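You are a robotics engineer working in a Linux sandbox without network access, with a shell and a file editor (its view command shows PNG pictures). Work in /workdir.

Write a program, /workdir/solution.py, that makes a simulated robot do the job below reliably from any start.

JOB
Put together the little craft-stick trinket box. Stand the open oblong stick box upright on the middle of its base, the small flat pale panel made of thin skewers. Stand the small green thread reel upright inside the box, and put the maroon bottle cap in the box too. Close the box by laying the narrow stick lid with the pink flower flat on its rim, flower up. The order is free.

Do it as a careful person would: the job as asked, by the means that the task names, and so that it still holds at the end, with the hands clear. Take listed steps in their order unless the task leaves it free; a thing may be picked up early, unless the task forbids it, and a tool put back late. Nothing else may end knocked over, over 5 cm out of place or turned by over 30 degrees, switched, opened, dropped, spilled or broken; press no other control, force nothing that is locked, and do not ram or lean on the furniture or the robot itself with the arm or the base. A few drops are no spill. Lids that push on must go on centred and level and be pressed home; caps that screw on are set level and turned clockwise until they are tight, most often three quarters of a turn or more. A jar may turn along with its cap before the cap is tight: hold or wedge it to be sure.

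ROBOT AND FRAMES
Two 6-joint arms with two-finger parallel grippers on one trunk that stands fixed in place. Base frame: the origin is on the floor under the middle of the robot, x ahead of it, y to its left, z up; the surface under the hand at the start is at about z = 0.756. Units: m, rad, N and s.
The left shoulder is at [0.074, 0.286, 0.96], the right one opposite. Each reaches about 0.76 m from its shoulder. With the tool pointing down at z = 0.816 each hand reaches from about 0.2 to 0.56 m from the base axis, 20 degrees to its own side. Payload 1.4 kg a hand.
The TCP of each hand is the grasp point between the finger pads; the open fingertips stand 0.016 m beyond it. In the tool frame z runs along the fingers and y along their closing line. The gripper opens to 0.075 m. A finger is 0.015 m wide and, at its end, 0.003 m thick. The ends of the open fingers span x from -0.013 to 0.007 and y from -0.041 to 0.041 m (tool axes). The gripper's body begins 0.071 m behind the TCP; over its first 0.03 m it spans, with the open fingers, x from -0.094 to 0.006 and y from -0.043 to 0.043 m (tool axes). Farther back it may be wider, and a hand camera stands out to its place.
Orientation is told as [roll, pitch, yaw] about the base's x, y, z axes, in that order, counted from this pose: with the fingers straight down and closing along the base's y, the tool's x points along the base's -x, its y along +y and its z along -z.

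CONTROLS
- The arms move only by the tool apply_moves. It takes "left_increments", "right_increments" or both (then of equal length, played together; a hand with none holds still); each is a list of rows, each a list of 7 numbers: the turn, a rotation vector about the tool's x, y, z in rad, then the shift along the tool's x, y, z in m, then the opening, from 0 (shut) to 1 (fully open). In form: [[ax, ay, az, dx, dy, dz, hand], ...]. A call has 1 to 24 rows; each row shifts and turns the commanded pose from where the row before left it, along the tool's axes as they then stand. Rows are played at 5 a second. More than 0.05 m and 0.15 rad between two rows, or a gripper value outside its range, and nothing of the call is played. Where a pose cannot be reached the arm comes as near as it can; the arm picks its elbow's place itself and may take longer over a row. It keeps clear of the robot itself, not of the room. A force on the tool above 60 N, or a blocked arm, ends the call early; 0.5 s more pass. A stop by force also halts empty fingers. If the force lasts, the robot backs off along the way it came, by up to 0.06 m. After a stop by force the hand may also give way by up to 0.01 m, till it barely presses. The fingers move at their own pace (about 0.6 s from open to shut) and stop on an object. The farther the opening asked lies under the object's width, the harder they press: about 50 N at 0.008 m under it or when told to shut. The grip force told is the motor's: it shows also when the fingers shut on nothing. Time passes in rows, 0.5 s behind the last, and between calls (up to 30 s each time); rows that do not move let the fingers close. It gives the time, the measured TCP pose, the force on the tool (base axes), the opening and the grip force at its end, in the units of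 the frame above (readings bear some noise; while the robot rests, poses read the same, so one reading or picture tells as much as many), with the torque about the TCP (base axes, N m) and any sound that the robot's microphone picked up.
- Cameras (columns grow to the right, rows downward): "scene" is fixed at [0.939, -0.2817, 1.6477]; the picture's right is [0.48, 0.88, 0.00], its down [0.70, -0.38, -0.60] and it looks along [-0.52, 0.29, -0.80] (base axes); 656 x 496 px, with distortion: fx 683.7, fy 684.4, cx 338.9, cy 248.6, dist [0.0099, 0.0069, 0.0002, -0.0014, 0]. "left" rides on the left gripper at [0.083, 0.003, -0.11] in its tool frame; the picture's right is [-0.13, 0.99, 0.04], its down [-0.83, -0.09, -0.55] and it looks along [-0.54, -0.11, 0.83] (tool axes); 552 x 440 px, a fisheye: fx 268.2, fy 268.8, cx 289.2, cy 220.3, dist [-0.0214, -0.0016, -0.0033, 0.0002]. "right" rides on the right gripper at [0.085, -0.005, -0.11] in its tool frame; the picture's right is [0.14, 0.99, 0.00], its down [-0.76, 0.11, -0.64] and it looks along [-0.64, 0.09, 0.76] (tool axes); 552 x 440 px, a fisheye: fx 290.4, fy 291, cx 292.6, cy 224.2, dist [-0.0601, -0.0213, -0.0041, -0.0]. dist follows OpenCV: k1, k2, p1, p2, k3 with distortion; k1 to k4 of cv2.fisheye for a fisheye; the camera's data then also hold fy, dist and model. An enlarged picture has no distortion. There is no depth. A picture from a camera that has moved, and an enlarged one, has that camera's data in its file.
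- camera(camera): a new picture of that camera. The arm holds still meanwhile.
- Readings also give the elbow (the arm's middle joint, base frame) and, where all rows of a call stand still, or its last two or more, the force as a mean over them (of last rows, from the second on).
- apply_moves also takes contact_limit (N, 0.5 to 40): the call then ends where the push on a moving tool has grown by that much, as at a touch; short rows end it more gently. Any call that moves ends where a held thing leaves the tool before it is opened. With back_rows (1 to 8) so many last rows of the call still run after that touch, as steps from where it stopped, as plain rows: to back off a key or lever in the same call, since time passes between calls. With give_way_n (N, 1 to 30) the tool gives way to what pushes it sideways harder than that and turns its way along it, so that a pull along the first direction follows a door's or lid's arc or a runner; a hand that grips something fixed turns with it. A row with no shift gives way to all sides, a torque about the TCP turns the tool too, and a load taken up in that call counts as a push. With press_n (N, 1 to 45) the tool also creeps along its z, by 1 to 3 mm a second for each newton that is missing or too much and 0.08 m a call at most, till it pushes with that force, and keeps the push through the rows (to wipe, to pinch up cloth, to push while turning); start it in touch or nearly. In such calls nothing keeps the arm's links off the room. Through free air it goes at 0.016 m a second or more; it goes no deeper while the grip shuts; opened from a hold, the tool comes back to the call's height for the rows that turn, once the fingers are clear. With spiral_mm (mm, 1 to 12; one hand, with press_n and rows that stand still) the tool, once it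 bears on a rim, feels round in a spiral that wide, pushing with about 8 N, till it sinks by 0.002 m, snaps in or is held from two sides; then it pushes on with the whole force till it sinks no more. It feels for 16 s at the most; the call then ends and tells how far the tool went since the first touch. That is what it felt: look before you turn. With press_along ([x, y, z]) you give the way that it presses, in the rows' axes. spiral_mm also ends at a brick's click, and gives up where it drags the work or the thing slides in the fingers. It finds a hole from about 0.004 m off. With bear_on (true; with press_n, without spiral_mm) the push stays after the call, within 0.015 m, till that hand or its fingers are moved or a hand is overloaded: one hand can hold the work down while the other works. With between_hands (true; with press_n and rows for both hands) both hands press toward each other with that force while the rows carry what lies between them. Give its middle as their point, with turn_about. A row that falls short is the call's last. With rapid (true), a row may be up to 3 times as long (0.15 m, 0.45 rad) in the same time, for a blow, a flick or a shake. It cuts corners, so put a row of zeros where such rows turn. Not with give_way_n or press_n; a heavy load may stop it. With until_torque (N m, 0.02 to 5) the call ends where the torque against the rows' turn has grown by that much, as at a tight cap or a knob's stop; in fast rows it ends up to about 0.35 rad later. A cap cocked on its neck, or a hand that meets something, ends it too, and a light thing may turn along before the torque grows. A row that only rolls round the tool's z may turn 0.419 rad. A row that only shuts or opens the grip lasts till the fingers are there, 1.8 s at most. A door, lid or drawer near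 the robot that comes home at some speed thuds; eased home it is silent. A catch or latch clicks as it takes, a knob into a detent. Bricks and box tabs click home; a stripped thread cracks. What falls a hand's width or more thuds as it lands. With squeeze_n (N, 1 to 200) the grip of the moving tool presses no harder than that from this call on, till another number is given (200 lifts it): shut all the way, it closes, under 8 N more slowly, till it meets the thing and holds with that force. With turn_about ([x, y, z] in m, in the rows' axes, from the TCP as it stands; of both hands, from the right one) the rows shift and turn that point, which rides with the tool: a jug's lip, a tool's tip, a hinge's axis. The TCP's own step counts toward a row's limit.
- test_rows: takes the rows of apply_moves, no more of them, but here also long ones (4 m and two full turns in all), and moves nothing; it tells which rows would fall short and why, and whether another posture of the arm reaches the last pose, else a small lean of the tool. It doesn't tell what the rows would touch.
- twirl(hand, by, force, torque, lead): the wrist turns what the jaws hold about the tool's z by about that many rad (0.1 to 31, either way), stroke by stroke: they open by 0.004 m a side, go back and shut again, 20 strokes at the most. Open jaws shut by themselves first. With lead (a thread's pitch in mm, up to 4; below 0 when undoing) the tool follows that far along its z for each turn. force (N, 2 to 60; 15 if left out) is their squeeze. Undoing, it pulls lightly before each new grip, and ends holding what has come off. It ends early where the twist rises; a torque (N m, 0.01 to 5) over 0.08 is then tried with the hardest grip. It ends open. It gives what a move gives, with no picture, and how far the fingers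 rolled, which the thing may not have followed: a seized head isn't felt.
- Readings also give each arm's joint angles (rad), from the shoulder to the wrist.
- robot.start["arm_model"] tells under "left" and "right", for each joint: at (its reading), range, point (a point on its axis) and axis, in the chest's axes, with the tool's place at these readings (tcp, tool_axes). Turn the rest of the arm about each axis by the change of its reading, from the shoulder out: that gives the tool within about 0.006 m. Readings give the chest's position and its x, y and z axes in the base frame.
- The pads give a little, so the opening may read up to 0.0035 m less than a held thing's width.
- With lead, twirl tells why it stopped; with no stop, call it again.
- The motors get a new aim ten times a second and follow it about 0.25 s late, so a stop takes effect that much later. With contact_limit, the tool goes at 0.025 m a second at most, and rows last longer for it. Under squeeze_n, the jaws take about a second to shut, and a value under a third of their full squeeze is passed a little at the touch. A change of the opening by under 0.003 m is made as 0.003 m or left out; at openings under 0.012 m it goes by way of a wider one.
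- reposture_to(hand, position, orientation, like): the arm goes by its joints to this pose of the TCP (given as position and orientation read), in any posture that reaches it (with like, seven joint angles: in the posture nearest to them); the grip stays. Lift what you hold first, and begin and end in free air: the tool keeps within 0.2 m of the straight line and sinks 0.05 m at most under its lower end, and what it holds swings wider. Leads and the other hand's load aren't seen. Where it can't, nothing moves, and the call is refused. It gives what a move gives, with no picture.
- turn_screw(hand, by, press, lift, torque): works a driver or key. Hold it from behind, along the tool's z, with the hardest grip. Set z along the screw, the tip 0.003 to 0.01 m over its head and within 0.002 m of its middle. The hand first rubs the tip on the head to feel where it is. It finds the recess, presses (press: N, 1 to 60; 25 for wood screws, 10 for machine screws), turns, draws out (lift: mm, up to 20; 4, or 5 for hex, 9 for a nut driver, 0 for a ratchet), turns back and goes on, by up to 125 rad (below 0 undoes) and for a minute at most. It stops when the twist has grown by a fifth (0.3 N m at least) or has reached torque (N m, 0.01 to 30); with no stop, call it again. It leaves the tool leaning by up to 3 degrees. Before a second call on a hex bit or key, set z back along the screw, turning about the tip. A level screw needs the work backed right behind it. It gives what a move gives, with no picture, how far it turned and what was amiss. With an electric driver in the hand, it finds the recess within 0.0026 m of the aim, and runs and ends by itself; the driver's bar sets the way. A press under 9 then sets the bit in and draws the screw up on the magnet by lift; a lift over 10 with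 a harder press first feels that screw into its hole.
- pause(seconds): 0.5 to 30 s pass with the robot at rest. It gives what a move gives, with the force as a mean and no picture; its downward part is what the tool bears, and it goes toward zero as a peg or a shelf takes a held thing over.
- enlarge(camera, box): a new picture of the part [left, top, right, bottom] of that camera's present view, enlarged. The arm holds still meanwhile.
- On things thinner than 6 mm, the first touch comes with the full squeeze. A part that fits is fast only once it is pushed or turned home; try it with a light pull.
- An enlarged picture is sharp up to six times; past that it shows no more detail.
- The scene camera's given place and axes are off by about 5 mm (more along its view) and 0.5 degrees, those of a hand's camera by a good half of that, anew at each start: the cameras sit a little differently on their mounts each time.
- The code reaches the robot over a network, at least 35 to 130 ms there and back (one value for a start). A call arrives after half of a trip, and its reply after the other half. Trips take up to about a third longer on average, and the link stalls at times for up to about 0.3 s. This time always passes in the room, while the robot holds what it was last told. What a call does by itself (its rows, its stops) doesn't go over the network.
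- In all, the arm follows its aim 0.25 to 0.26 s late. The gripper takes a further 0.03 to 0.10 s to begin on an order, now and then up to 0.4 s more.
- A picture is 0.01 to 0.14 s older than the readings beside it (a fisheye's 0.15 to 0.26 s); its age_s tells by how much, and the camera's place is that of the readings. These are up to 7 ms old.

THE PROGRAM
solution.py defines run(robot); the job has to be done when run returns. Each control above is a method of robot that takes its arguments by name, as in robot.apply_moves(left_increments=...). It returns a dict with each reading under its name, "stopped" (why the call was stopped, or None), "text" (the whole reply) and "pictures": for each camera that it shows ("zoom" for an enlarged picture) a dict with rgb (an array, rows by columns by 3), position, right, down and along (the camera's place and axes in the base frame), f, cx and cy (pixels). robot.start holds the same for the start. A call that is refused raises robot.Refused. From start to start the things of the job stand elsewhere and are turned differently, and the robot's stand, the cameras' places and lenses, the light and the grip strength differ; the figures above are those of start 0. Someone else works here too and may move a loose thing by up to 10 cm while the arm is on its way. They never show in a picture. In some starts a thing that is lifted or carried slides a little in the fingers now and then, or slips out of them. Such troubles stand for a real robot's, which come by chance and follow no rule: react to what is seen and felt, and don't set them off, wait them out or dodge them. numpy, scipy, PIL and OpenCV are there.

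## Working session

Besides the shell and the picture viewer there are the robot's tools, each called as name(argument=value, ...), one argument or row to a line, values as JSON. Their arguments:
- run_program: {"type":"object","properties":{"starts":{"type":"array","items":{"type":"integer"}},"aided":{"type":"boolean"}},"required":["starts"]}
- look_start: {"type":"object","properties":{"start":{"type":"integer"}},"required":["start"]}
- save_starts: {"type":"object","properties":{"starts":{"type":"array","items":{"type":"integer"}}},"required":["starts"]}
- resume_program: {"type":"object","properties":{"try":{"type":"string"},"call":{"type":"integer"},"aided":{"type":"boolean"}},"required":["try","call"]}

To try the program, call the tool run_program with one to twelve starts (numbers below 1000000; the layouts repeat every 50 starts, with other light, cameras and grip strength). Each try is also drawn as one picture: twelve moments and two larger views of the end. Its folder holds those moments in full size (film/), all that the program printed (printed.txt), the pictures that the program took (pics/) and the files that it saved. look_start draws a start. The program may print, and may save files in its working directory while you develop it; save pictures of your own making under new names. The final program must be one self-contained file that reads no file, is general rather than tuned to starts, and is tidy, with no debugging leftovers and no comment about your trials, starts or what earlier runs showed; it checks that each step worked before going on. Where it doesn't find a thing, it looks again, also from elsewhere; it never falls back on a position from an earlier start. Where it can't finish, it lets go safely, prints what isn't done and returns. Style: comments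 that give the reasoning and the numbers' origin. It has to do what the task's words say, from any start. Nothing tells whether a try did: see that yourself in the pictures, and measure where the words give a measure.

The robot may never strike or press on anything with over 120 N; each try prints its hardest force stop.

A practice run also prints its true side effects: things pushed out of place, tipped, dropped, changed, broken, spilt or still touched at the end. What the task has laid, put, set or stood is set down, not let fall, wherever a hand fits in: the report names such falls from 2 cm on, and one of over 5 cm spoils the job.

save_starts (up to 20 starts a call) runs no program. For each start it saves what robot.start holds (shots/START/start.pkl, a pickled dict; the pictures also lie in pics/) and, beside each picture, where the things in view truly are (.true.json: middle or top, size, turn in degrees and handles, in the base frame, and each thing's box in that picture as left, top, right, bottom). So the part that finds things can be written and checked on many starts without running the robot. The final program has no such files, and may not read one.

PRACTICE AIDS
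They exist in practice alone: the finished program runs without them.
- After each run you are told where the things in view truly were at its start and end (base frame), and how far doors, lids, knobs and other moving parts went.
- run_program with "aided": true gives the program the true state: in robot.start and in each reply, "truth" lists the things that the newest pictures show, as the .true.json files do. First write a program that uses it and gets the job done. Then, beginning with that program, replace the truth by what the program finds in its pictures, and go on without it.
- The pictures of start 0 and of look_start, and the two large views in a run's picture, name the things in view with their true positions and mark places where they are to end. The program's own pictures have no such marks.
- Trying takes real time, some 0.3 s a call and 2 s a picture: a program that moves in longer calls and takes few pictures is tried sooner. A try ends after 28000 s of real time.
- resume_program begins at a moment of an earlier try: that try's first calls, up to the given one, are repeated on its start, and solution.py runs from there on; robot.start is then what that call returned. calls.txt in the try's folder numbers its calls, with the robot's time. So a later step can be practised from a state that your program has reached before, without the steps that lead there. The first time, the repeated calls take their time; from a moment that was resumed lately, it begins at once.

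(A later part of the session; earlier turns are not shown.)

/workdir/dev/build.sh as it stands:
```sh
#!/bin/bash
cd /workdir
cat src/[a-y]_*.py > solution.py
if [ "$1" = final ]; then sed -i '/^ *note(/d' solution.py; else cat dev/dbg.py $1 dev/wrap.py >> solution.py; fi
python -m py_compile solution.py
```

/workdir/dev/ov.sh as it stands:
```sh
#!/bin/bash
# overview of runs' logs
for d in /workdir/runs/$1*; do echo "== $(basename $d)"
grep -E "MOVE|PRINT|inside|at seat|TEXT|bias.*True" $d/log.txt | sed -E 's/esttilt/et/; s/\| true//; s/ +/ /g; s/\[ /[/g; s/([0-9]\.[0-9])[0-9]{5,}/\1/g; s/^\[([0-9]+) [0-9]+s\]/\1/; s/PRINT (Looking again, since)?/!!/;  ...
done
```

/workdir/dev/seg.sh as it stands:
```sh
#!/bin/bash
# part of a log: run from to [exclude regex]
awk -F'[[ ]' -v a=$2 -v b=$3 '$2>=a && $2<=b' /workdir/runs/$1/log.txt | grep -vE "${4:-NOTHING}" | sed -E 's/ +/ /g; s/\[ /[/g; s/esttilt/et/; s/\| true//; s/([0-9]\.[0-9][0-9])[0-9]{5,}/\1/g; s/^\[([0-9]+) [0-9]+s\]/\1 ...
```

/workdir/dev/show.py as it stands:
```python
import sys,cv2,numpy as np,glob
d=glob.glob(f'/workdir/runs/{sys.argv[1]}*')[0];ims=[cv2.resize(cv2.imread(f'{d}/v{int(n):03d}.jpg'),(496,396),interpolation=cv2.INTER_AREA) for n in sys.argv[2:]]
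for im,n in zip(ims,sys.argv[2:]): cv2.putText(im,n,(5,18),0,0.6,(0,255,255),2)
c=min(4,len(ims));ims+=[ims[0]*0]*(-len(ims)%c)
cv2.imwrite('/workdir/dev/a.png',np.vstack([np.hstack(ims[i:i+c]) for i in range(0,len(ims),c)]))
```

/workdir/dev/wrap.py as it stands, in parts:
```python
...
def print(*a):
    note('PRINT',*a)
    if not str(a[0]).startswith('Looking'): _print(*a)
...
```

```bash
cd /workdir && dev/ov.sh 022 125
```

```text
== 022_start0
8 MOVE box to [44. -6.] right lean 20 c 12.4 [-3.6 0. 45.4]
51 seat -1.9 -1.1 -0. [433.8 -58. 756. ] yaw 105 tilt 0 err [0.4 -3.2 0.9] et 0.4
67 MOVE cap to box left lean 30 c 2.8 [-6.3 16.5 22.9]
147 seat 2.1 1.4 -0.6 [445. -82. 763.] yaw -130 tilt 5 err [-5.3 -12.5 11.1] et 0.9
179 inside cap [-19.8 -3.5 9.5] 0 true [-21.5 -3.5 9. ]
179 MOVE reel to box left lean 20 c 3.6 [-3.6 0. 30.4]
211 TEXT clock: 201.3 []
212 !! the left arm stopped: stopped in row 6 (left hand): the held thing left the tool; the commanded pose is now the measur
252 inside cap [-20. -3.8 10.7] 0 true [-21.5 -3.5 9. ]
349 !!Giving up, since the reel is not to be found.
361 !!Not done: the box does not stand on the middle of its base.
361 !!Not done: the reel is not in its place in the box.
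361 !!Not done: the lid does not lie flat on the box.
== 022_start1
14 MOVE box to [44. -10.] right lean 30 c 13.8 [43.5 6.2 50.4]
60 seat 0.9 3.8 -4.2 [440.3 -101.5 760. ] yaw 91 tilt 2 err [0.8 1.8 2.7] et 2.7
79 MOVE cap to box left lean 30 c 2.8 [-6.3 16.5 22.9]
90 !! the cap is no longer there.
102 MOVE cap to box left lean 40 c 4.3 [-8.8 16.5 22.3]
180 seat -0.1 0.5 0.2 [437. -122. 774.] yaw -46 tilt 3 err [7. 7.4 -5.6] et 0.5
215 inside cap [-17.3 0.4 11.7] 0 true [-19.5 0.6 9. ]
215 MOVE reel to box left lean 30 c 4.1 [-6.3 0. 30.4]
291 seat -0.7 0.5 0.1 [437. -82. 774.] yaw -104 tilt 4 err [5.9 8.7 -0.7] et 2.4
323 inside reel [21.2 -0.2 8.7] 0 true [19.5 0.5 9. ]
325 inside cap [-16.8 1.2 9.2] 0 true [-19.5 0.9 9. ]
325 MOVE box to panel left lean 30 c 3.3 [43.5 6.2 50.4]
352 TEXT clock: 292.8 []
353 !! the left arm stopped: stopped in row 7 (left hand): the held thing left the tool; the commanded pose is now the measur
377 inside reel [13.2 -8.6 9. ] 0 true [12. -8.4 9. ]
379 inside cap [-20.3 -3.6 9.2] 0 true [-21.7 -3.5 9. ]
379 MOVE box to panel right lean 40 c 3.4 [-8.8 0. 44.8]
438 seat -0.9 -0.7 -0.3 [537.6 39.8 768. ] yaw 73 tilt 0 err [-0.8 -1.6 0.4] et 0.7
467 inside reel [12.7 -8.9 9.4] 0 true [11.2 -8.5 9. ]
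580 !!Giving up, since the cap is not to be found.
592 !!Not done: the cap is not in its place in the box.
592 !!Not done: the lid does not lie flat on the box.
== 022_start2
12 MOVE box to [38. 4.] right lean 10 c 12.6 [0.8 -0. 45. ]
59 seat -1.8 -2.9 -3.4 [380.3 50.9 767. ] yaw -120 tilt 1 err [2.2 -6. 3.8] et 0.7
79 MOVE cap to box left lean 20 c 2.5 [-3.6 -16.5 22.9]
88 !! the cap is no longer there.
101 MOVE cap to box left lean 30 c 3.5 [-6.3 -16.5 22.9]
209 seat -2.8 1.8 -1.6 [395. 67. 777.] yaw 25 tilt 2 err [-7. -5.9 6.9] et 1.1
244 inside cap [-19.5 -5.3 12.8] 1 true [-22. -6.1 9. ]
244 MOVE reel to box left lean 20 c 3.9 [-3.6 0. 30.4]
312 seat -0.8 2.6 -0.9 [372. 30. 781.] yaw 164 tilt 1 err [-3.7 -7.5 3.4] et 1.4
344 inside reel [23.3 0.4 8.6] 0 true [22. -0.3 9. ]
346 inside cap [-19.5 -4.8 9.1] 0 true [-21.2 -5.6 9. ]
346 MOVE box to panel left lean 30 c 2.9 [-6.3 0. 45.4]
393 seat -1.9 1.7 -0.5 [521.4 -23.2 776. ] yaw -68 tilt 1 err [-3.6 -0.8 7.1] et 0.5
544 !!Giving up, since the cap is not to be found.
557 !!Not done: the cap is not in its place in the box.
557 !!Not done: the reel is not in its place in the box.
557 !!Not done: the lid does not lie flat on the box.
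== 022_start3
12 MOVE box to panel right lean 30 c 13.4 [3.8 -28.4 50.4]
73 seat 0.7 0.5 -1.3 [488.4 -10.7 771. ] yaw -109 tilt 2 err [-2.9 10.5 9.5] et 1.4
91 MOVE cap to box left lean 20 c 2.5 [-3.6 -16.5 22.9]
102 !! the cap is no longer there.
116 MOVE cap to box left lean 30 c 2.8 [-6.3 -16.5 22.9]
141 !! the cap slipped out.
262 !!Giving up, since the cap is not to be found.
272 !!Not done: the cap is not in its place in the box.
272 !!Not done: the reel is not in its place in the box.
272 !!Not done: the lid does not lie flat on the box.
== 022_start4
12 MOVE box to panel right lean 30 c 9.7 [6.3 -0. 45.4]
17 bias right [4. 4. 0.1] shift [86.4 13.6 0.1] True
17 !! the box is not where it was.
30 MOVE box to panel right lean 40 c 10.3 [8.8 -0. 44.8]
60 TEXT clock: 68.6 []
62 !! the right arm stopped: stopped in row 14 (right hand): the held thing left the tool; the commanded pose is now the meas
76 MOVE box to panel right lean 30 c 10.3 [8.7 28.4 50.4]
121 seat -1.2 1.3 -0.8 [516.7 19.5 777. ] yaw -156 tilt 1 err [2.4 -4.9 -0.4] et 0.4
139 MOVE cap to box left lean 30 c 2.8 [-6.3 -16.5 22.9]
163 TEXT clock: 164.8 []
164 !! the left arm stopped: stopped in row 3 (left hand): the held thing left the tool; the commanded pose is now the measur
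176 MOVE cap to box left lean 30 c 4.3 [-6.3 -16.5 22.9]
198 !! the fingers did not get the cap.
210 MOVE cap to box left lean 40 c 4.4 [-8.8 -16.5 22.3]
288 seat -0.5 0.4 -0.5 [539. 27. 784.] yaw 80 tilt 1 err [-4.4 -13.1 15.3] et 1.5
318 inside cap [-20.5 1.3 13.1] 1 true [-22. 0.8 9. ]
318 MOVE reel to box left lean 30 c 4.0 [-6.3 0. 30.4]
399 seat -0.3 1.1 0.8 [500. 10. 786.] yaw 44 tilt 3 err [-4.9 -18.4 10. ] et 2.6
428 inside reel [22.1 0.1 8.6] 0 true [20.5 -0.3 9. ]
433 inside cap [-20.2 1.7 9.4] 0 true [-22. 0.8 9. ]
433 MOVE lid to box left lean 30 c 3.7 [28.3 15.5 25.4]
506 seat 0.3 0.3 -2.6 [522.7 14.9 820. ] yaw 25 tilt 2 err [-3.5 -6.2 16.3] et 2.4
525 !!The trinket box is put together.
== 022_start8
10 MOVE box to panel left lean 30 c 10.9 [-6.3 0. 45.4]
65 seat 0.9 -1.7 -0.9 [499.7 83.9 764. ] yaw 5 tilt 2 err [-2.4 -0.3 1.7] et 2.3
80 MOVE cap to box left lean 20 c 2.5 [-3.6 16.5 22.9]
173 seat -0.7 -3.8 -0.5 [478. 80. 771.] yaw -67 tilt 5 err [-3. 2.4 3.5] et 2.4
200 inside cap [-20.8 -2.7 4.9] 1 true [-22.9 -1.9 9. ]
200 MOVE reel to box left lean 20 c 5.5 [-3.6 0. 30.4]
210 !! the reel is no longer there.
229 inside cap [-19.6 -4.1 8.9] 12 true [-22.9 -1.9 9. ]
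229 MOVE reel to box left lean 30 c 6.7 [-6.3 0. 30.4]
302 seat 0.3 0. 0.9 [516. 88. 781.] yaw 79 tilt 1 err [-1.3 0.2 -0.4] et 0.5
329 inside reel [19.2 0.4 8.8] 0 true [17.4 0.6 9. ]
334 inside cap [-20.8 -2.1 5.4] 2 true [-22.8 -0.9 9. ]
334 MOVE lid to box left lean 10 c 3.1 [30.4 8.8 25. ]
404 seat -0.2 -0.7 -2.9 [496.4 91.1 810. ] yaw -175 tilt 1 err [-1.1 -1.3 0.8] et 0.9
423 !!The trinket box is put together.
```

```bash
cd /workdir && dev/seg.sh 022_start3 91 142 "fit (lid|box|panel|reel)|survey (lid|box|panel|reel)" 175 | sed -E 's/lead \[[^]]*\]//'
```

```text
91 fit cap -0.1 0.93 [-0. -0. 0. 0. 0. -0.] #65
91 survey cap  [399. 294. 765.] yaw -178 tilt 0 err [7.8 -3.7 -5. ] et 0.0
91 fill plan: stay 9.2 move 11.8
91 MOVE cap to box left lean 20 gap 0.016 cost 2.5 [-3.6 -16.5 22.9]
93 calibrate left [1.9 0.5 0.1] 0.95 #66
94 search cap [(1.0, [4.0, -6.0]), (0.4, [14.0, -10.0]), (0.36, [4.0, -18.0])] #67
95 fit cap 0 0.97 [-1.2 0.6 1.2 1.1 -1.9 0. ] #68
95 look cap 1.0  [399. 294. 765.] yaw -178 tilt 0 err [2.7 0.8 7.4] et 0.0
95 bias left [-5. 4.5 12.4] shift [2.8 -5.4 1.2] False
98 fit cap 0 0.97 [-0.3 -0.5 -0.2 1.1 -1.9 0. ] #69
98 look cap 1.0  [399. 294. 765.] yaw -178 tilt 0 err [2.4 0.3 7.2] et 0.0
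98 miss [2.7 -4.9 -60.4 -0.2 -0. -0.3] press 0.0 stalls 0  margins [201.3 60.7]
100 fit cap 0 0.0 [0. 0. 0. 0. 0. 0.] #70
101 search cap [] #71
102 fit cap 0 0.0 [0. 0. 0. 0. 0. 0.] #72
102 fit cap 0.15 0.0 [0. 0. 0. 0. 0. 0.] #73
102 PRINT Looking again, since the cap is no longer there.
113 fit cap -0.1 0.0 [0. 0. 0. 0. 0. 0.] #83
114 fit cap 0 0.77 [-3.5 6.1 -5.7 -0.2 -0.2 0. ] #84
115 fit cap 0 0.38 [-0.2 -5.8 2.2 0. 0. 0. ] #85
116 fit cap 0 0.78 [10.3 -17.3 6.7 0.1 0.1 -0. ] #86
116 survey cap  [382. 378. 765.] yaw -177 tilt 0 err [8.7 -3.9 -5. ] et 0.0
116 fill plan: stay 9.5 move 12.0
116 MOVE cap to box left lean 30 gap 0.016 cost 2.8 [-6.3 -16.5 22.9]
118 search cap [(1.0, [0.0, 2.0]), (0.57, [10.0, 6.0]), (0.34, [-4.0, -8.0])] #87
119 fit cap 0 0.97 [-0.3 1.8 2.1 1.7 -2.4 0. ] #88
119 look cap 1.0  [382. 378. 765.] yaw -177 tilt 0 err [2.4 4.2 9.5] et 0.0
119 bias left [-6.4 8.1 14.5] shift [-1.3 3.6 2.1] False
122 fit cap 0 0.97 [-0.5 -1. -0.1 1.6 -2.3 0. ] #89
122 look cap 1.0  [382. 378. 765.] yaw -177 tilt 0 err [1.8 3.2 9.4] et 0.0
122 miss [-1.6 2.2 -60.7 -0.2 -0.2 -0.2] press 0.0 stalls 0  margins [237.6 71.7]
124 fit cap 0 0.97 [-1.1 -0.3 -0.4 1.8 -2.3 0. ] #90
124 look cap 1.0  [382. 378. 765.] yaw -177 tilt 0 err [0.8 2.8 9. ] et 0.0
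124 miss [-2.3 1.2 -42.7 -0.4 0.1 -0.3] press 0.5 stalls 0  margins [247.5 76.9]
126 fit cap 0 0.98 [-1.1 -0.9 -0.8 1.9 -2.3 0. ] #91
126 look cap 1.0  [382. 378. 765.] yaw -177 tilt 0 err [-0.3 1.9 8.2] et 0.0
126 miss [-0.7 -0.3 -24.6 -1.2 -0.3 -0.2] press 1.2 stalls 0  margins [255.9 81.5]
128 fit cap 0 0.98 [-0.5 -0.3 -0.4 1.9 -2.2 0. ] #92
128 look cap 0.9  [382. 378. 765.] yaw -177 tilt 0 err [-0.8 1.6 7.8] et 0.0
128 miss [0.8 -0.2 -15.4 -0.9 -1.1 -0.5] press 0.2 stalls 0  margins [257.4 82.8]
130 fit cap 0 0.98 [-0.4 -0.1 0. 2. -2.4 0. ] #93
130 look cap 0.87  [382. 378. 765.] yaw -177 tilt 0 err [-1.2 1.5 7.8] et 0.0
130 miss [2.9 0.2 -8.1 -0.7 -1.9 -0.8] press -0.2 stalls 0  margins [258.2 83.4]
132 fit cap 0 0.98 [-0.1 0. -0.3 2. -2.3 0. ] #94
132 look cap 0.88  [382. 378. 765.] yaw -177 tilt 0 err [-1.3 1.5 7.5] et 0.0
132 miss [-0.5 -0.3 -7.5 -0.7 -1.2 -1. ] press -0.2 stalls 0  margins [258.1 84.4]
134 fit cap 0 0.98 [0.2 -0.4 -0. 2. -2.3 0. ] #95
134 look cap 0.87  [382. 378. 765.] yaw -177 tilt 0 err [-1.1 1.1 7.5] et 0.0
134 miss [0.4 -0.4 -4. -0.8 -1.7 -0.6] press -0.2 stalls 0  margins [258.1 84.8]
136 fit cap 0 0.98 [-0.1 -0.4 -0.2 1.9 -2.5 0. ] #96
136 look cap 0.85  [382. 378. 765.] yaw -177 tilt 0 err [-1.2 0.7 7.3] et 0.0
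136 miss [-0.8 -0. -2. -0.7 -1.5 -0.5] press 1.1 stalls 0  margins [258.6 85.5]
138 fit cap 0 0.98 [-0. -0.1 -0. 2. -2.5 0. ] #97
138 look cap 0.85  [382. 378. 765.] yaw -177 tilt 0 err [-1.2 0.7 7.3] et 0.0
138 miss [0.1 0.4 0.4 -0.8 -1.9 -0.5] press -0.1 stalls 0  margins [258.2 85.5]
140 gap 2.7 expected 3.3
141 PRINT Looking again, since the cap slipped out.
```

```bash
cd /workdir && ls runs/022_start3/ | grep -v jpg; ls runs/022_start3/film; sed -n 138,146p runs/022_start3/calls.txt; cat runs/022_start3/printed.txt | head; python dev/show.py 022_start3 94 97; python - <<'E'
import cv2,numpy as np
a=cv2.imread('/workdir/runs/022_start3/v097.jpg');b=cv2.imread('/workdir/runs/022_start3/film.png');print(a.shape,b.shape)
b=cv2.resize(b,None,fx=0.8,fy=0.8);a=cv2.resize(a,(600,600));c=np.zeros((max(600,b.shape[0]),600+b.shape[1],3),np.uint8);c[:600,:600]=a;c[:b.shape[0],600:]=b;cv2.imwrite('/workdir/dev/a.png',c)
E
```

```text
calls.txt
film
film.png
fits.pkl
log.txt
pics
printed.txt
solution.py
00_0s.png
01_23s.png
02_38s.png
03_55s.png
04_68s.png
05_95s.png
06_115s.png
07_132s.png
08_164s.png
09_202s.png
10_240s.png
11_267s.png
138 123.4 s enlarge
139 125.0 s apply_moves
140 126.0 s apply_moves
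141 127.8 s apply_moves
142 129.3 s apply_moves
143 132.4 s apply_moves
144 132.4 s camera
145 132.6 s enlarge
146 133.7 s enlarge
Giving up, since the cap is not to be found.
Not done: the cap is not in its place in the box.
Not done: the reel is not in its place in the box.
Not done: the lid does not lie flat on the box.
(552, 552, 3) (1000, 1280, 3)
```

View /workdir/dev/a.png

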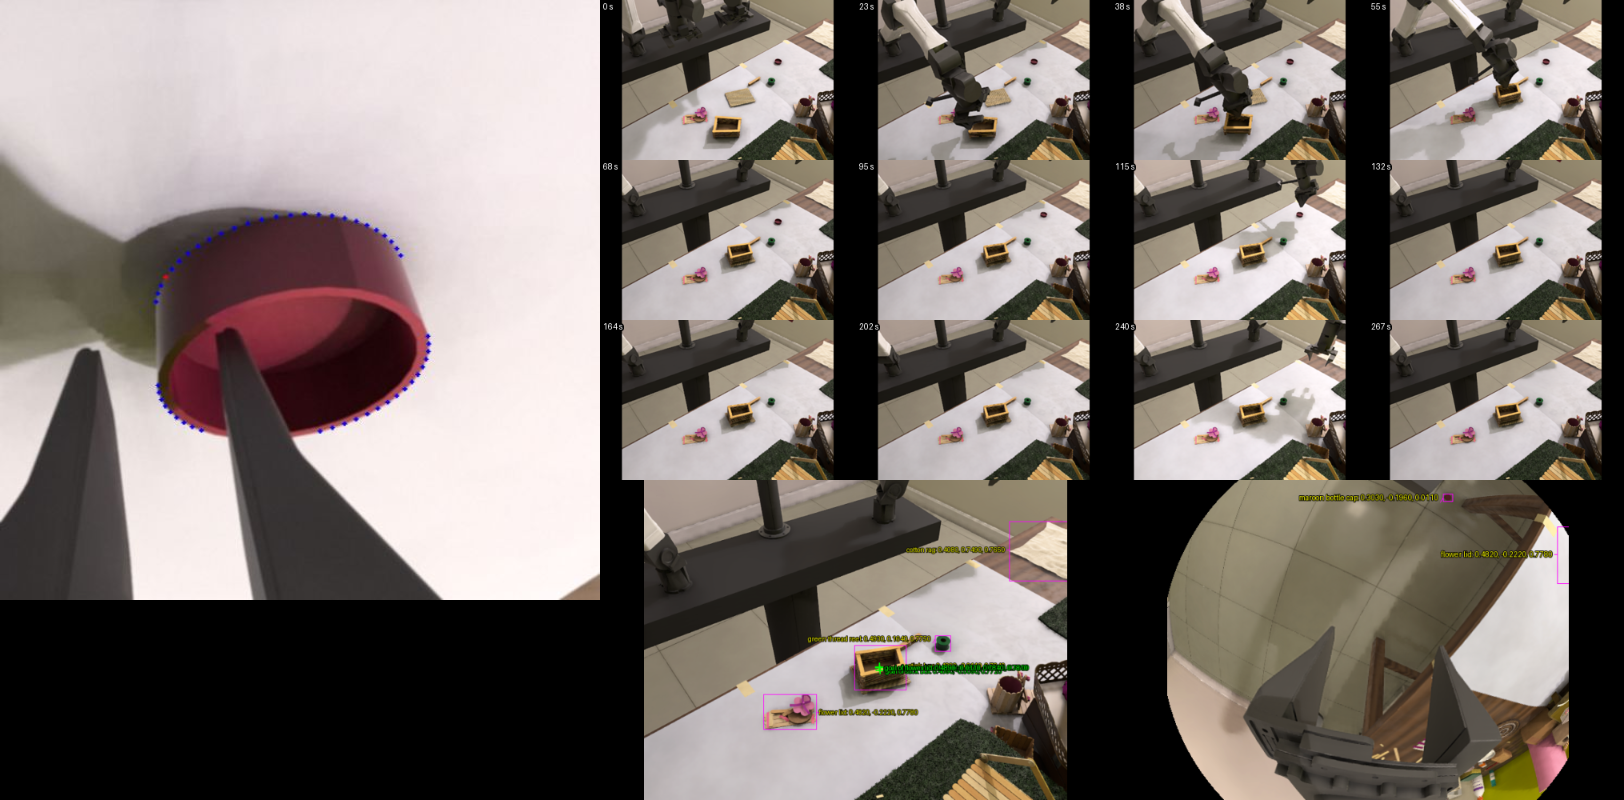

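```bash
cd /workdir && cat > dev/exp8.py <<'E'
def run(robot):
    r=robot.pause(seconds=0.5);print(r['left_finger_gap'],r['left_finger_force'])
    p=robot.camera(camera='left');cv2.imwrite('a.png',p['pictures']['left']['rgb'][...,::-1]);print([(t['name'],t.get('centre')) for t in p['truth'] if 'cap' in t['name']])
E
dev/build.sh dev/exp8.py; for s in 0 1 2 4 8; do grep -E "  gap|hold cap" runs/022_start$s/log.txt | sed -E 's/\|.*//; s/^\[[0-9]+ [0-9]+s\] +//; s/hold cap//; s/([0-9]\.[0-9])[0-9]{5,}/\1/g; s/expected/of/' | tr '\n' ';' | cut -c1-500; echo; done
```

```text
gap 65.1 of 65.2;gap 3.2 of 3.3; 3.1 0 ; 3.1 0 ; 3.1 0 ; 3.1 0 ; 3.1 0 ; 3.1 0 ; 2.9 0 ; 2.9 0 ; 2.9 0 ; 2.9 0 ; 2.9 0 ; 2.9 0 ; 2.9 None ; 2.9 None ; 2.9 None ; 2.9 None ; 2.8 None ; 2.7 None ; 2.7 None ;gap 30.5 of 31.5;

gap 7.9 of 8.7;gap 3.2 of 3.3; 3.2 0.1 ; 3.2 0 ; 3.2 0 ; 3.2 0 ; 3.2 0 ; 3.2 0 ; 3.2 0 ; 3.2 0 ; 3.2 0 ; 3.2 0.1 ; 3.2 None ; 3.2 None ; 3.2 None ; 3.2 None ; 3.2 None ; 3.2 None ; 3.2 None ; 3.2 None ; 3.2 None ;gap 30.5 of 31.5;gap 8.3 of 8.7;gap 64.8 of 65.2;

gap 65.0 of 65.2;gap 2.5 of 3.3; 2.3 0 ; 2.3 0 ; 2.3 0 ; 2.3 0 ; 2.3 0 ; 2.3 0 ; 2.3 0 ; 2.3 0 ; 2.3 0 ; 2.3 0 ; 2.3 0.1 ; 2.3 0 ; 2.3 None ; 2.3 0 ; 2.3 None ; 2.3 None ; 2.3 None ; 2.3 None ; 2.3 None ; 2.3 None ; 2.1 None ; 2.1 None ; 2.1 None ; 2.1 None ; 2.1 None ; 2.1 None ; 2.1 None ; 2.1 None ;gap 30.4 of 31.5;gap 65.0 of 65.2;

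gap 66.0 of 65.2;gap 8.3 of 8.7;gap 3.0 of 3.3;gap 1.0 of 3.3;gap 1.7 of 3.3; 1.7 0 ; 1.3 0.1 ; 1.3 0 ; 1.3 0 ; 1.3 0 ; 1.3 0 ; 1.3 0 ; 1.3 0 ; 1.3 0 ; 1.3 0 ; 1.3 None ; 1.3 None ; 1.3 0 ; 1.3 None ; 1.3 None ; 1.3 None ; 1.3 None ; 1.3 None ; 1.3 None ;gap 31.0 of 31.5;gap 35.6 of 36.0;

gap 64.8 of 65.2;gap 3.4 of 3.3; 3.4 0 ; 3.4 0 ; 3.4 0 ; 3.4 0 ; 3.4 0 ; 3.4 0 ; 3.4 0 ; 3.4 0 ; 3.4 0 ; 3.4 0 ; 3.4 0 ; 3.4 0 ; 3.4 0 ; 3.4 0.1 ; 3.4 0 ; 3.4 0 ; 3.4 0 ; 3.2 0 ; 3.2 0 ; 3.2 0 ; 3.2 None ; 3.2 None ; 3.2 None ; 3.2 None ;gap 30.5 of 31.5;gap 36.8 of 36.0;
```

resume_program(
  try="022_start3",
  call=141,
  aided=true,
)

```text
start 3: the program ran to its end; ended at 129 s after 2 calls; force stops 0; side effects: maroon cap is still touched; picture: runs/023_start3/film.png
truly, at the start (base frame, m): stick box middle [0.598, -0.145, 0.787], turned -128.0 degrees; middle of the skewer panel, across the skewers top [0.489, -0.009, 0.772], turned -13.0 degrees; green thread reel middle [0.493, 0.164, 0.775], turned 42.0 degrees; stick box top [0.596, -0.144, 0.774], turned -124.0 degrees; maroon bottle cap middle [0.399, 0.294, 0.771], turned -178.0 degrees; flower lid middle [0.482, -0.222, 0.778], turned 77.0 degrees; peg lever middle [0.447, 0.095, 0.775], turned to -0.0 degrees (shut 0.0, open 16.0); clamping peg middle [0.447, 0.102, 0.768], turned -84.0 degrees; skewer panel middle [0.489, -0.009, 0.768], turned -13.0 degrees
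truly, at the end (base frame, m): stick box middle [0.489, -0.011, 0.794], turned -112.0 degrees; middle of the skewer panel, across the skewers top [0.489, -0.009, 0.772], turned -13.0 degrees; green thread reel middle [0.493, 0.164, 0.775], turned 42.0 degrees; stick box top [0.487, -0.01, 0.781], turned -107.0 degrees; maroon bottle cap middle [0.377, 0.374, 0.786], turned -150.0 degrees; flower lid middle [0.482, -0.222, 0.778], turned 77.0 degrees; peg lever middle [0.447, 0.095, 0.775], turned to -0.0 degrees (shut 0.0, open 16.0); clamping peg middle [0.447, 0.102, 0.768], turned -84.0 degrees; turf offcut middle [0.692, 0.499, 0.768], turned -84.0 degrees; pen stand with a star middle [0.698, 0.184, 0.806], turned -125.0 degrees; skewer panel middle [0.489, -0.009, 0.768], turned -13.0 degrees; cotton rag middle [0.408, 0.749, 0.765], its own corners [[0.238, 0.851, 0.766], [0.3, 0.598, 0.767], [0.559, 0.654, 0.765], [0.498, 0.906, 0.767]], 100% lying open; braided stick pot middle [0.781, 0.233, 0.891], turned -83.0 degrees; rubber stamp middle [0.656, 0.707, 0.804], turned -76.0 degrees
truly, parts that move: peg lever turns from 0 (shut) to 16 (open) degrees: -0 at the start, -0 to -0 on the way, -0 at the end
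0.0006 53.2
[('maroon bottle cap', [0.377, 0.374, 0.786])]
```

```bash
cd /workdir && f(){ dev/seg.sh $1 $2 $3 "fit |miss|survey (lid|panel)" 140; echo; }; f 022_start0 201 232; f 022_start1 348 372; f 022_start4 56 76; f 022_start4 158 200
```

```text
202 look reel 1.0  [405. 151. 756.] yaw 107 tilt 0 err [-0.1 -7.6 4.9] et 0.0
204 gap 30.5 expected 31.5
206 hold reel 30.5 0  [405. 150. 776.] yaw 107 tilt 0 err [-1.5 -7.8 5.6] et 0.8
206 seat cost 1.2 [19.5 0. 12. ] 180
208 hold reel 30.4 0.1  [369. -35. 812.] yaw 38 tilt 4 err [-3. -15.2 9. ] et 1.0
209 search box [(0.53, [-16.0, 6.0]), (0.29, [6.0, -66.0]), (0.22, [-70.0, 12.0])] #122
210 look box 0.61  [434.7 -60.9 756. ] yaw 109 tilt 0 err [-5.2 -18.2 9.3] et 0.0
210 bias left [-13.2 -18.9 5.3] shift [-4.6 -11.6 4. ] False
210 seat cost 0.5 [19.5 0. 9. ] 180
211 TEXT clock: 201.3 []
212 PRINT Looking again, since the left arm stopped: stopped in row 6 (left hand): the held thing left the tool; the commanded pose is now t
226 survey box  [434.7 -60.9 756. ] yaw 109 tilt 0 err [8. 0.8 4. ] et 0.0
229 calibrate right [-2. -0.4 -0.3] 0.71875 #135
230 search box [(0.53, [2.0, 0.0]), (0.19, [-36.0, -14.0]), (0.19, [2.0, -108.0])] #136
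231 look box 0.42  [434.7 -60.9 756. ] yaw 109 tilt 0 err [-2. -0.2 1.4] et 0.0
231 bias right [-10. -1. -2.6] shift [-0.3 0.2 -0.1] False
232 search reel [(0.83, [16.0, 2.0]), (0.47, [26.0, 4.0]), (0.33, [18.0, 12.0])] #138

349 gap 8.3 expected 8.7
351 hold box 7.9 0  [437.2 -97.4 765. ] yaw 93 tilt 6 err [3.7 8.4 7.3] et 1.3
351 seat cost 0.0 [0. 0. 7.] 0
352 TEXT clock: 292.8 []
353 PRINT Looking again, since the left arm stopped: stopped in row 7 (left hand): the held thing left the tool; the commanded pose is now t
371 survey box  [471.6 -51.2 761. ] yaw 74 tilt 0 err [-2.9 -1.9 -1. ] et 0.0

57 gap 66.0 expected 65.2
59 hold box 66.0 0  [567.4 -120.7 783. ] yaw -108 tilt 1 err [1.2 -4.8 -1. ] et 0.7
59 seat cost 0.0 [0. 0. 7.] 180
60 TEXT clock: 68.6 []
62 PRINT Looking again, since the right arm stopped: stopped in row 14 (right hand): the held thing left the tool; the commanded pose is now
76 survey box  [561.5 -81. 768. ] yaw -145 tilt 0 err [0.7 -3. -8. ] et 0.0
76 survey reel  [498. 162. 768.] yaw 26 tilt 0 err [1.4 -3.1 -8. ] et 0.0
76 survey cap  [456. 346. 768.] yaw 108 tilt 0 err [2.7 -3.7 -8. ] et 0.0
76 fill plan: stay 18.2 move 10.3
76 MOVE box to panel right lean 30 gap 0.024 cost 10.3 [8.7 28.4 50.4]

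158 look cap 0.85  [456. 346. 768.] yaw 108 tilt 0 err [0.2 3.9 11.9] et 0.0
160 look cap 0.83  [456. 346. 768.] yaw 108 tilt 0 err [0.2 3.4 12. ] et 0.0
162 gap 3.0 expected 3.3
163 TEXT clock: 164.8 []
164 PRINT Looking again, since the left arm stopped: stopped in row 3 (left hand): the held thing left the tool; the commanded pose is now t
176 survey box  [518.7 18.4 775. ] yaw -155 tilt 0 err [1.6 -1.7 -8. ] et 0.0
176 survey reel  [498. 162. 768.] yaw 26 tilt 0 err [1.4 -3.1 -8. ] et 0.0
176 survey cap  [450. 339. 768.] yaw 121 tilt 0 err [2.4 -3.2 -8. ] et 0.0
176 fill plan: stay 8.7 move 11.8
176 MOVE cap to box left lean 30 gap 0.016 cost 4.3 [-6.3 -16.5 22.9]
178 calibrate left [-0.9 1.5 2.5] 0.5 #108
179 search cap [(1.0, [4.0, -2.0]), (0.35, [12.0, 6.0]), (0.35, [14.0, -6.0])] #109
180 look cap 1.0  [450. 339. 768.] yaw 121 tilt 0 err [6. 1.7 14.6] et 0.0
180 bias left [3.6 4.9 22.6] shift [1.6 -0.4 0.5] False
183 look cap 1.0  [450. 339. 768.] yaw 121 tilt 0 err [6. 2. 14.6] et 0.0
185 look cap 1.0  [450. 339. 768.] yaw 121 tilt 0 err [4.4 2.8 13.6] et 0.0
187 look cap 1.0  [450. 339. 768.] yaw 121 tilt 0 err [3.3 2.6 13.2] et 0.0
189 look cap 0.9  [450. 339. 768.] yaw 121 tilt 0 err [1.5 2.9 12.4] et 0.0
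191 look cap 0.88  [450. 339. 768.] yaw 121 tilt 0 err [1.3 1.7 12.6] et 0.0
193 look cap 0.85  [450. 339. 768.] yaw 121 tilt 0 err [0.2 1.7 12.4] et 0.0
195 look cap 0.85  [450. 339. 768.] yaw 121 tilt 0 err [0.3 1.3 12.2] et 0.0
197 gap 1.0 expected 3.3
198 PRINT Looking again, since the fingers did not get the cap.
```

```bash
cd /workdir && grep -h calibrate runs/022*/log.txt runs/020*/log.txt | sed -E 's/^\[[0-9]+ [0-9]+s\] calibrate//; s/ +/ /g; s/(0\.[0-9][0-9])[0-9]+/\1/' | tr '\n' ';'; echo; dev/seg.sh 022_start2 415 450 "survey|fit (lid|panel)| 0\.[0-3][0-9]? \[" 110 | head -40; echo;  dev/seg.sh 022_start1 463 495 "survey|fit (lid|panel)| 0\.[0-3][0-9]? \[" 110 | head -30
```

```text
 right [-2.1 -0.5 -0.2] 0.84 #6; left [-0.5 -5.1 -1.6] 0.69 #34; right [-2. -0.4 -0.3] 0.70 #103; left [-0.8 -5.1 -1.2] 0.97 #108; right [-2. -0.4 -0.3] 0.71 #135; right [-2. -0.4 -0.3] 0.98 #156; right [1.2 4.6 3. ] 0.75 #16; left [ 0.1 -3.7 -3.6] 0.79 #49; left [-0.3 -3.6 -3.1] 0.72 #67; right [1.2 4.6 2.9] 0.97 #135; left [ 0.1 -3.7 -3.6] 0.75 #151; left [-0.1 -3.7 -3.4] 0.80 #218; left [-0. -3.6 -3.7] 0.69 #309; left [-0.1 -3.7 -3.6] 0.67 #336; left [ 0.1 -3.7 -3.7] 0.96 #375; right [ 4. 1.9 -3.8] 0.94 #11; left [ 1.5 -1.9 -5.7] 0.94 #49; right [-1.4 1.6 -1.8] 0.76 #15; left [1.9 0.5 0.1] 0.95 #66; right [-1.4 1.5 -1.8] 0.59 #111; right [-1.3 1.6 -1.7] 0.98 #123; right [-0.3 1.2 -1. ] 0.82 #11; right [-0.4 1.2 -1. ] 0.47 #26; right [-0.3 1.2 -1. ] 0.44 #54; left [-1. 1.5 2.7] 0.53 #88; left [-0.9 1.5 2.5] 0.5 #108; left [-1.1 1.4 2.7] 0.5 #127; left [-1.2 1.4 2.8] 1.0 #196; left [-1.9 0.7 -2.9] 0.57 #8; left [-1.8 0.8 -3.2] 0.86 #48; left [-2. 0.8 -2.7] 0.98 #122; right [-2.1 -0.5 -0.2] 0.85 #9; left [-0.6 -5.1 -1.5] 0.73 #39; right [-2.1 -0.4 -0. ] 0.71 #107; left [-0.6 -5.1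 -1.4] 0.96 #112; right [-2.1 -0.4 -0.1] 0.71 #122; right [-2.2 -0.4 0. ] 0.71 #183; right [-2.2 -0.4 -0.1] 0.78 #190; right [-2.1 -0.5 -0.2] 0.55 #219; right [-2.1 -0.5 -0.2] 0.84 #230; right [-2. -0.6 -0.5] 0.48 #258; right [-2.2 -0.5 0. ] 0.61 #280; right [-1.4 1.6 -1.7] 0.76 #15; left [1.9 0.5 0.1] 0.96 #56; right [-1.5 1.5 -1.6] 0.59 #122; right [-1.4 1.6 -1.6] 0.98 #134; right [-0.7 4.2 0.7] 1.0 #9; left [-3.3 -5.1 3.6] 0.88 #59; left [-2.7 -5. 2.5] 0.63 #152; left [-3.3 -5.2 3.5] 0.71 #362; left [-3.1 -5.1 3.2] 0.89 #596; left [-2. 0.7 -2.9] 0.55 #8; left [-1.9 0.8 -2.9] 0.87 #47; left [-2. 0.8 -2.8] 0.98 #116; right [-2.1 -1.3 4.9] 0.53 #369; right [-2.1 -1.2 5.1] 1.0 #379;
417 search box [(0.23, [-2.0, -16.0]), (0.16, [34.0, -24.0]), (0.16, [-36.0, -32.0])] #275
421 fit box 0 0.92 [5.2 -0.5 -5.7 0.6 0.2 0.3] #282
421 look box 0.0  [521.5 -23.3 775. ] yaw -67 tilt 0 err [3.4 -0.4 -6.3] et 0.0
421 bias right [5.6 1.9 1.7] shift [5.2 -0.5 -5.7] False
422 search reel [(0.15, [-30.0, -10.0]), (0.15, [-30.0, -20.0]), (0.15, [-30.0, -30.0])] #283
427 search cap [(0.15, [-30.0, -6.0]), (0.15, [-30.0, -18.0]), (0.15, [-30.0, -30.0])] #292
436 search box [(0.37, [6.0, 6.0]), (0.21, [18.0, -32.0]), (0.17, [-30.0, 16.0])] #301
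437 fit box 0 0.53 [-4.4 0.4 1.4 -0.1 -0.4 3.1] #302
437 fit box 0 0.98 [-6.9 2.3 3.6 -0.4 0.2 -3.4] #303
437 look box 0.11  [521.5 -23.3 775. ] yaw -67 tilt 0 err [-5.7 -3.9 11.6] et 0.0
437 bias left [-3.4 -1.7 19.6] shift [1. -0.9 3.6] False
438 search reel [(0.15, [-30.0, -10.0]), (0.15, [-30.0, -20.0]), (0.15, [-30.0, -30.0])] #304
442 search cap [(0.15, [-30.0, -6.0]), (0.15, [-30.0, -18.0]), (0.15, [-30.0, -30.0])] #313

463 search box [(0.44, [0.0, 2.0]), (0.2, [-2.0, 48.0]), (0.18, [48.0, 48.0])] #310
464 fit box 0 0.58 [4.2 -3. -4.1 0.5 -0.1 -1.1] #311
464 fit box 0 0.89 [4.2 -4.4 -4.6 -0.1 -0.1 3.9] #312
464 look box 0.5  [537.6 39.8 768. ] yaw 73 tilt 0 err [5. 2.5 -8.4] et 0.0
464 bias left [7.8 5.7 -7.4] shift [2.3 -3.8 -4.6] False
465 search reel [(0.18, [6.0, 0.0]), (0.23, [10.0, -14.0]), (0.2, [16.0, -6.0])] #313
467 fit reel 0 0.87 [-4.1 4.1 0.4 0. -0. -0. ] #315
467 look reel 0.0  [549. 48. 777.] yaw -118 tilt 0 err [5.8 3.9 -8. ] et 0.0
467 inside reel [12.7 -8.9 9.4] 0 true [11.2 -8.5 9. ]
468 search cap [(0.19, [-2.0, -14.0]), (0.2, [-20.0, 0.0]), (0.2, [-28.0, -8.0])] #316
470 fit cap 0 0.56 [4.5 -3.2 0.1 -0. 0. -0. ] #318
471 fit cap 0 0.56 [-0.9 6.7 0. -0. 0. -0. ] #319
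472 fit cap 0.15 0.67 [3.6 -2.5 1.3 -1. 0.6 -0. ] #322
472 fit cap 0.15 0.44 [-0.7 6.4 -0.3 -0.9 1.6 0. ] #323
478 search box [(0.44, [4.0, -4.0]), (0.18, [-32.0, 6.0]), (0.18, [-16.0, 48.0])] #325
479 fit box 0 0.98 [-2.9 0.1 2.8 -0.3 0. -1.2] #326
479 look box 0.32  [537.6 39.8 768. ] yaw 73 tilt 0 err [-1.2 2.5 2.5] et 0.0
479 bias right [1.6 5.7 3.5] shift [2. 2.8 2.8] False
480 search cap [(0.15, [-30.0, -6.0]), (0.15, [-30.0, -18.0]), (0.15, [-30.0, -30.0])] #327
489 calibrate left [-0.1 -3.7 -3.6] 0.67 #336
490 search box [(0.62, [0.0, -2.0]), (0.2, [-2.0, 50.0]), (0.19, [86.0, -6.0])] #337
491 fit box 0 0.89 [-1.5 1.5 -0. -0.2 0. -0.1] #338
491 look box 0.51  [537.6 39.8 768. ] yaw 73 tilt 0 err [5.5 3.8 -8.3] et 0.0
491 bias left [8.3 7. -7.3] shift [0.5 1.4 0.1] False
492 search cap [(0.22, [-26.0, -6.0]), (0.19, [-20.0, -24.0]), (0.19, [-30.0, -28.0])] #339
493 fit cap 0 0.56 [0.5 4.3 0.1 -0. 0. -0. ] #340
494 fit cap 0 0.56 [-18.4 3.6 -0.1 -0. 0. -0. ] #341
```

```bash
cd /workdir && cat > dev/show.py <<'E'
import sys,cv2,numpy as np,glob
ims=[]
for a in sys.argv[1:]:
    if '_' in a: d=glob.glob(f'/workdir/runs/{a}')[0];tag=a.split('start')[1];continue
    im=cv2.resize(cv2.imread(f'{d}/v{int(a):03d}.jpg'),(440,400),interpolation=cv2.INTER_AREA);cv2.putText(im,tag+':'+a,(5,18),0,0.6,(0,255,255),2);ims.append(im)
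c=min(4,len(ims));ims+=[ims[0]*0]*(-len(ims)%c)
cv2.imwrite('/workdir/dev/a.png',np.vstack([np.hstack(ims[i:i+c]) for i in range(0,len(ims),c)]))
E
grep -E "fit cap" runs/022_start1/log.txt | sed -n 50,56p | cut -c1-100; python dev/show.py 022_start2 275 301 022_start1 310 318 325 341 120 022_start0 138
```

```text
[180 142s]   fit cap 0.1 0.0 [0. 0. 0. 0. 0. 0.] #125
[196 157s]   fit cap -0.1 0.0 [0. 0. 0. 0. 0. 0.] #131
[197 157s]   fit cap 0 0.32 [ 6.3 -0.5 -0.5  0.   0.   0. ] #132
[198 157s]   fit cap 0 0.28 [ 2.1 -0.9 -0.7  0.  -0.   0. ] #133
[199 157s]   fit cap 0 0.0 [ 1.8 -0.2 -0.7  0.  -0.   0. ] #134
[206 168s]   fit cap 0 0.08 [-3.3  5.4  0.  -0.  -0.   0. ] #139
[207 168s]   fit cap 0 0.0 [0. 0. 0. 0. 0. 0.] #140
```

View /workdir/dev/a.png

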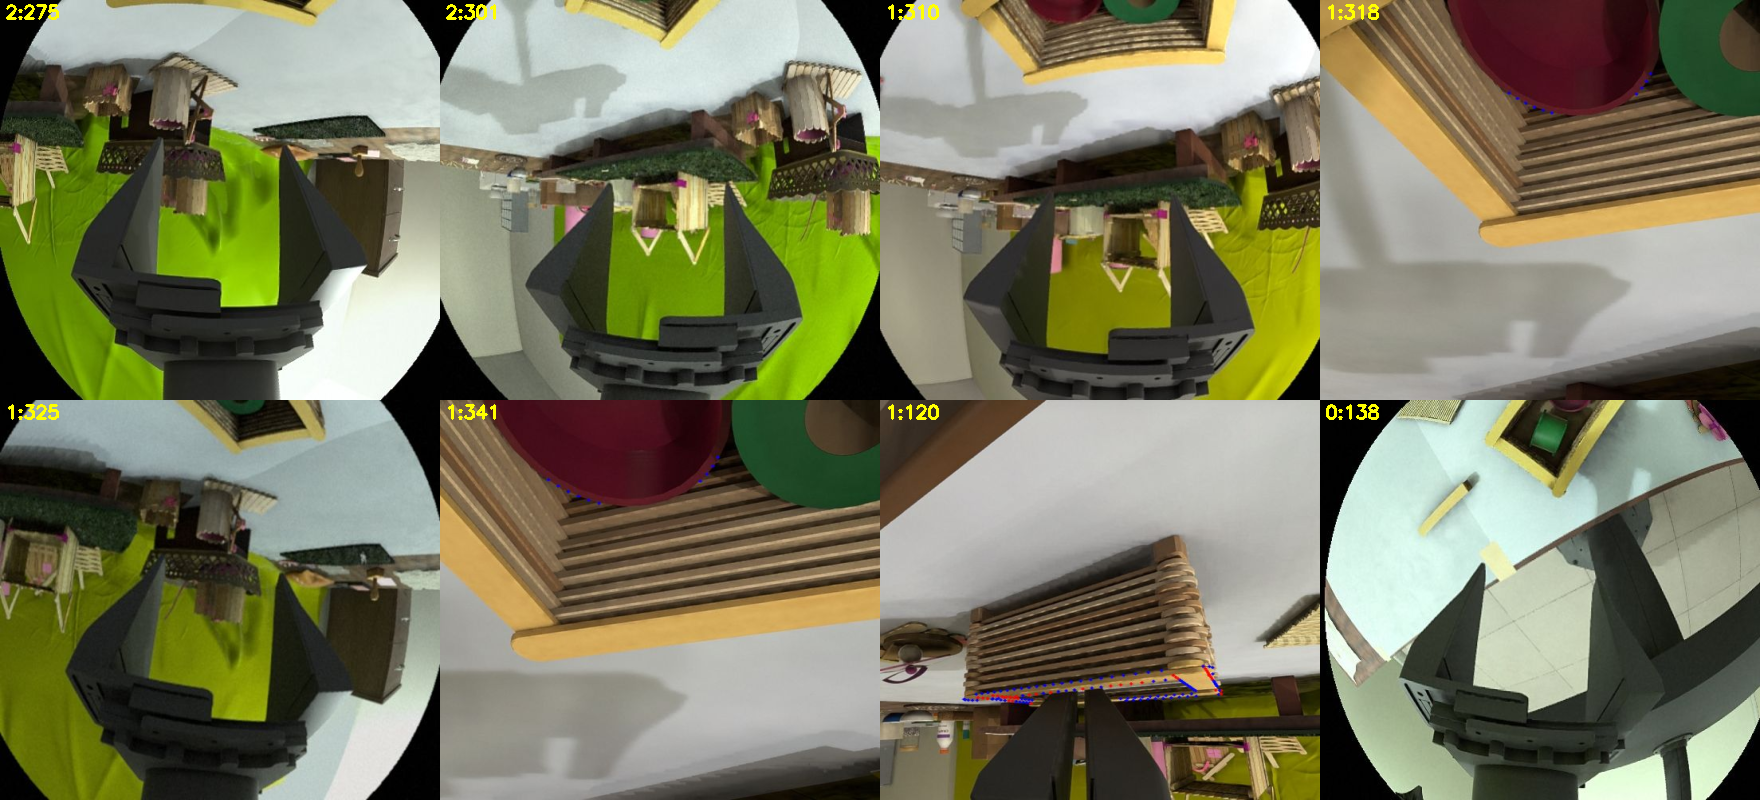

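```bash
cd /workdir && dev/seg.sh 022_start1 346 352 "survey" 140 | sed -E 's/lead \[[^]]*\]//'; dev/seg.sh 022_start1 36 62 "survey" 140 | sed -E 's/lead \[[^]]*\]//'
```

```text
347 fit box 0 0.9 [1.2 -1.4 3.5 -0.2 -0.3 -0.1] #227
347 look box 0.9  [438.2 -101.4 761. ] yaw 92 tilt 0 err [4.4 8. -3.7] et 0.0
347 miss [0.8 -0.9 -0.5 -1.4 -1.4 -1.1] press 0.4 stalls 0  margins [45.3 44.3]
349 gap 8.3 expected 8.7
351 fit box 0 0.93 [-0. -0.3 -0.7 -1. -0.2 -0.9] #228
351 hold box 7.9 0  [437.2 -97.4 765. ] yaw 93 tilt 6 err [3.7 8.4 7.3] et 1.3
351 seat cost 0.0 [0. 0. 7.] 0
352 TEXT clock: 292.8 []
37 gap 7.9 expected 8.7
39 fit box 0 0.84 [0.4 -0.2 -0.2 -0.5 -0.1 -0.2] #27
39 hold box 7.9 0  [590. -147.3 771. ] yaw 146 tilt 1 err [-0.7 1.5 1.9] et 1.0
39 seat cost 0.0 [440. -100. 760.] 90
41 fit box 0 0.9 [0.1 0.1 0.1 -0. 0. 0. ] #28
41 hold box 7.9 0  [438.3 -101.5 772. ] yaw 90 tilt 2 err [-0.7 1.8 4. ] et 0.7
42 fit box 0 0.89 [0.1 0.1 0.1 -0. 0.1 0. ] #29
42 hold box 7.9 0  [438.3 -101.5 772. ] yaw 90 tilt 2 err [-0.7 1.8 4. ] et 0.7
42 miss [3. 1.7 -15.8 0.2 -0.6 -0. ] press -1.1 stalls 0  margins [123.1 60.7]
44 fit box 0 0.87 [0.1 0.1 0.1 -0. 0.1 0. ] #30
44 hold box 7.9 0  [441.3 -99.5 774. ] yaw 91 tilt 1 err [-0. 1.9 3.3] et 0.3
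44 miss [-0.6 -0.5 -17. -0.2 0.2 -0.3] press -0.1 stalls 0  margins [123.7 61.7]
46 fit box 0 0.87 [0.1 0.1 0.1 -0. 0.1 0. ] #31
46 hold box 7.9 0  [441.3 -99.5 772. ] yaw 91 tilt 1 err [0.2 2. 1.9] et 0.6
46 miss [-0.9 -0.6 -13.7 -0.4 0.5 -0.3] press 1.5 stalls 0  margins [126.1 63. ]
48 fit box 0 0.88 [0.1 0.1 0.1 -0.1 0.1 0. ] #32
48 hold box 7.9 0  [440.3 -100.5 766. ] yaw 91 tilt 1 err [0.3 2.3 2.5] et 1.3
48 miss [0. 0.1 -8.3 -0.7 1. -0.3] press 0.3 stalls 0  margins [131.5 65.2]
50 fit box 0 0.88 [0.1 0.1 0.1 -0. 0.1 0. ] #33
50 hold box 7.9 0  [440.3 -101.5 761. ] yaw 91 tilt 0 err [0.1 2.8 2.5] et 1.9
50 miss [0.2 0.6 -3.3 -0.8 1.7 -0.5] press 0.2 stalls 0  margins [136.4 67.4]
52 fit box 0 0.86 [0. -0. -0. 0. 0. -0.] #34
52 hold box 7.9 0  [440.3 -101.5 761. ] yaw 91 tilt 0 err [0.5 2.4 1.5] et 2.0
52 miss [-0.1 1. -2.3 -0.9 1.8 -0.3] press 2.3 stalls 1  margins [137. 67.8]
54 fit box 0 0.86 [0. -0. -0. 0. 0.1 -0. ] #35
54 hold box 7.9 0  [440.3 -101.5 761. ] yaw 90 tilt 1 err [0.9 2.1 1.7] et 2.3
54 miss [-0.6 1.4 -2.5 -0.9 2.2 0.2] press 1.7 stalls 2  margins [137.6 68. ]
56 fit box 0 0.87 [-0. -0. -0.1 0. 0. -0. ] #36
56 hold box 7.9 0  [439.2 -100.4 761. ] yaw 92 tilt 1 err [1.7 0.9 1.9] et 2.3
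56 miss [-0.4 1.5 -2.6 -1.7 1.6 -1.1] press -0.1 stalls 3  margins [139.7 68.6]
58 fit box 0 0.86 [-0.1 -0.2 -0.2 0.1 0.1 -0.1] #37
58 hold box 7.9 0  [440.2 -100.4 761. ] yaw 92 tilt 1 err [0.7 1.2 1.4] et 2.5
58 miss [-0.3 1.2 -2.1 -2.2 1.3 -0.9] press -0.1 stalls 4  margins [139.5 68.5]
60 fit box 0 0.86 [-0.1 -0.2 -0.3 0.1 0.1 -0.1] #38
60 hold box 7.9 0  [440.3 -101.5 760. ] yaw 91 tilt 2 err [0.8 1.8 2.7] et 2.7
60 miss [-0.5 1.6 -2.4 -2.5 0.9 -0.9] press 0.4 stalls 5  margins [138.5 68.1]
60 at seat [0.9 3.8 -4.2 -2.5 0.9 -0.9]  [440.3 -101.5 760. ] yaw 91 tilt 2 err [0.8 1.8 2.7] et 2.7
62 opened 17.3 of 16.90
```

```bash
cd /workdir && cat > dev/exp8.py <<'E'
def run(robot):
    for k in range(5):
        p=robot.camera(camera='left');cv2.imwrite(f'a{k}.png',p['pictures']['left']['rgb'][...,::-1]);print([(t.get('centre'),t.get('tilt'),t.get('foot_top_z')) for t in p['truth'] if t['name']=='stick box' and 'centre' in t])
        r=robot.pause(seconds=1);print(r['left_finger_gap'],r['left_finger_force'])
E
dev/build.sh dev/exp8.py
```

```text
(no output)
```

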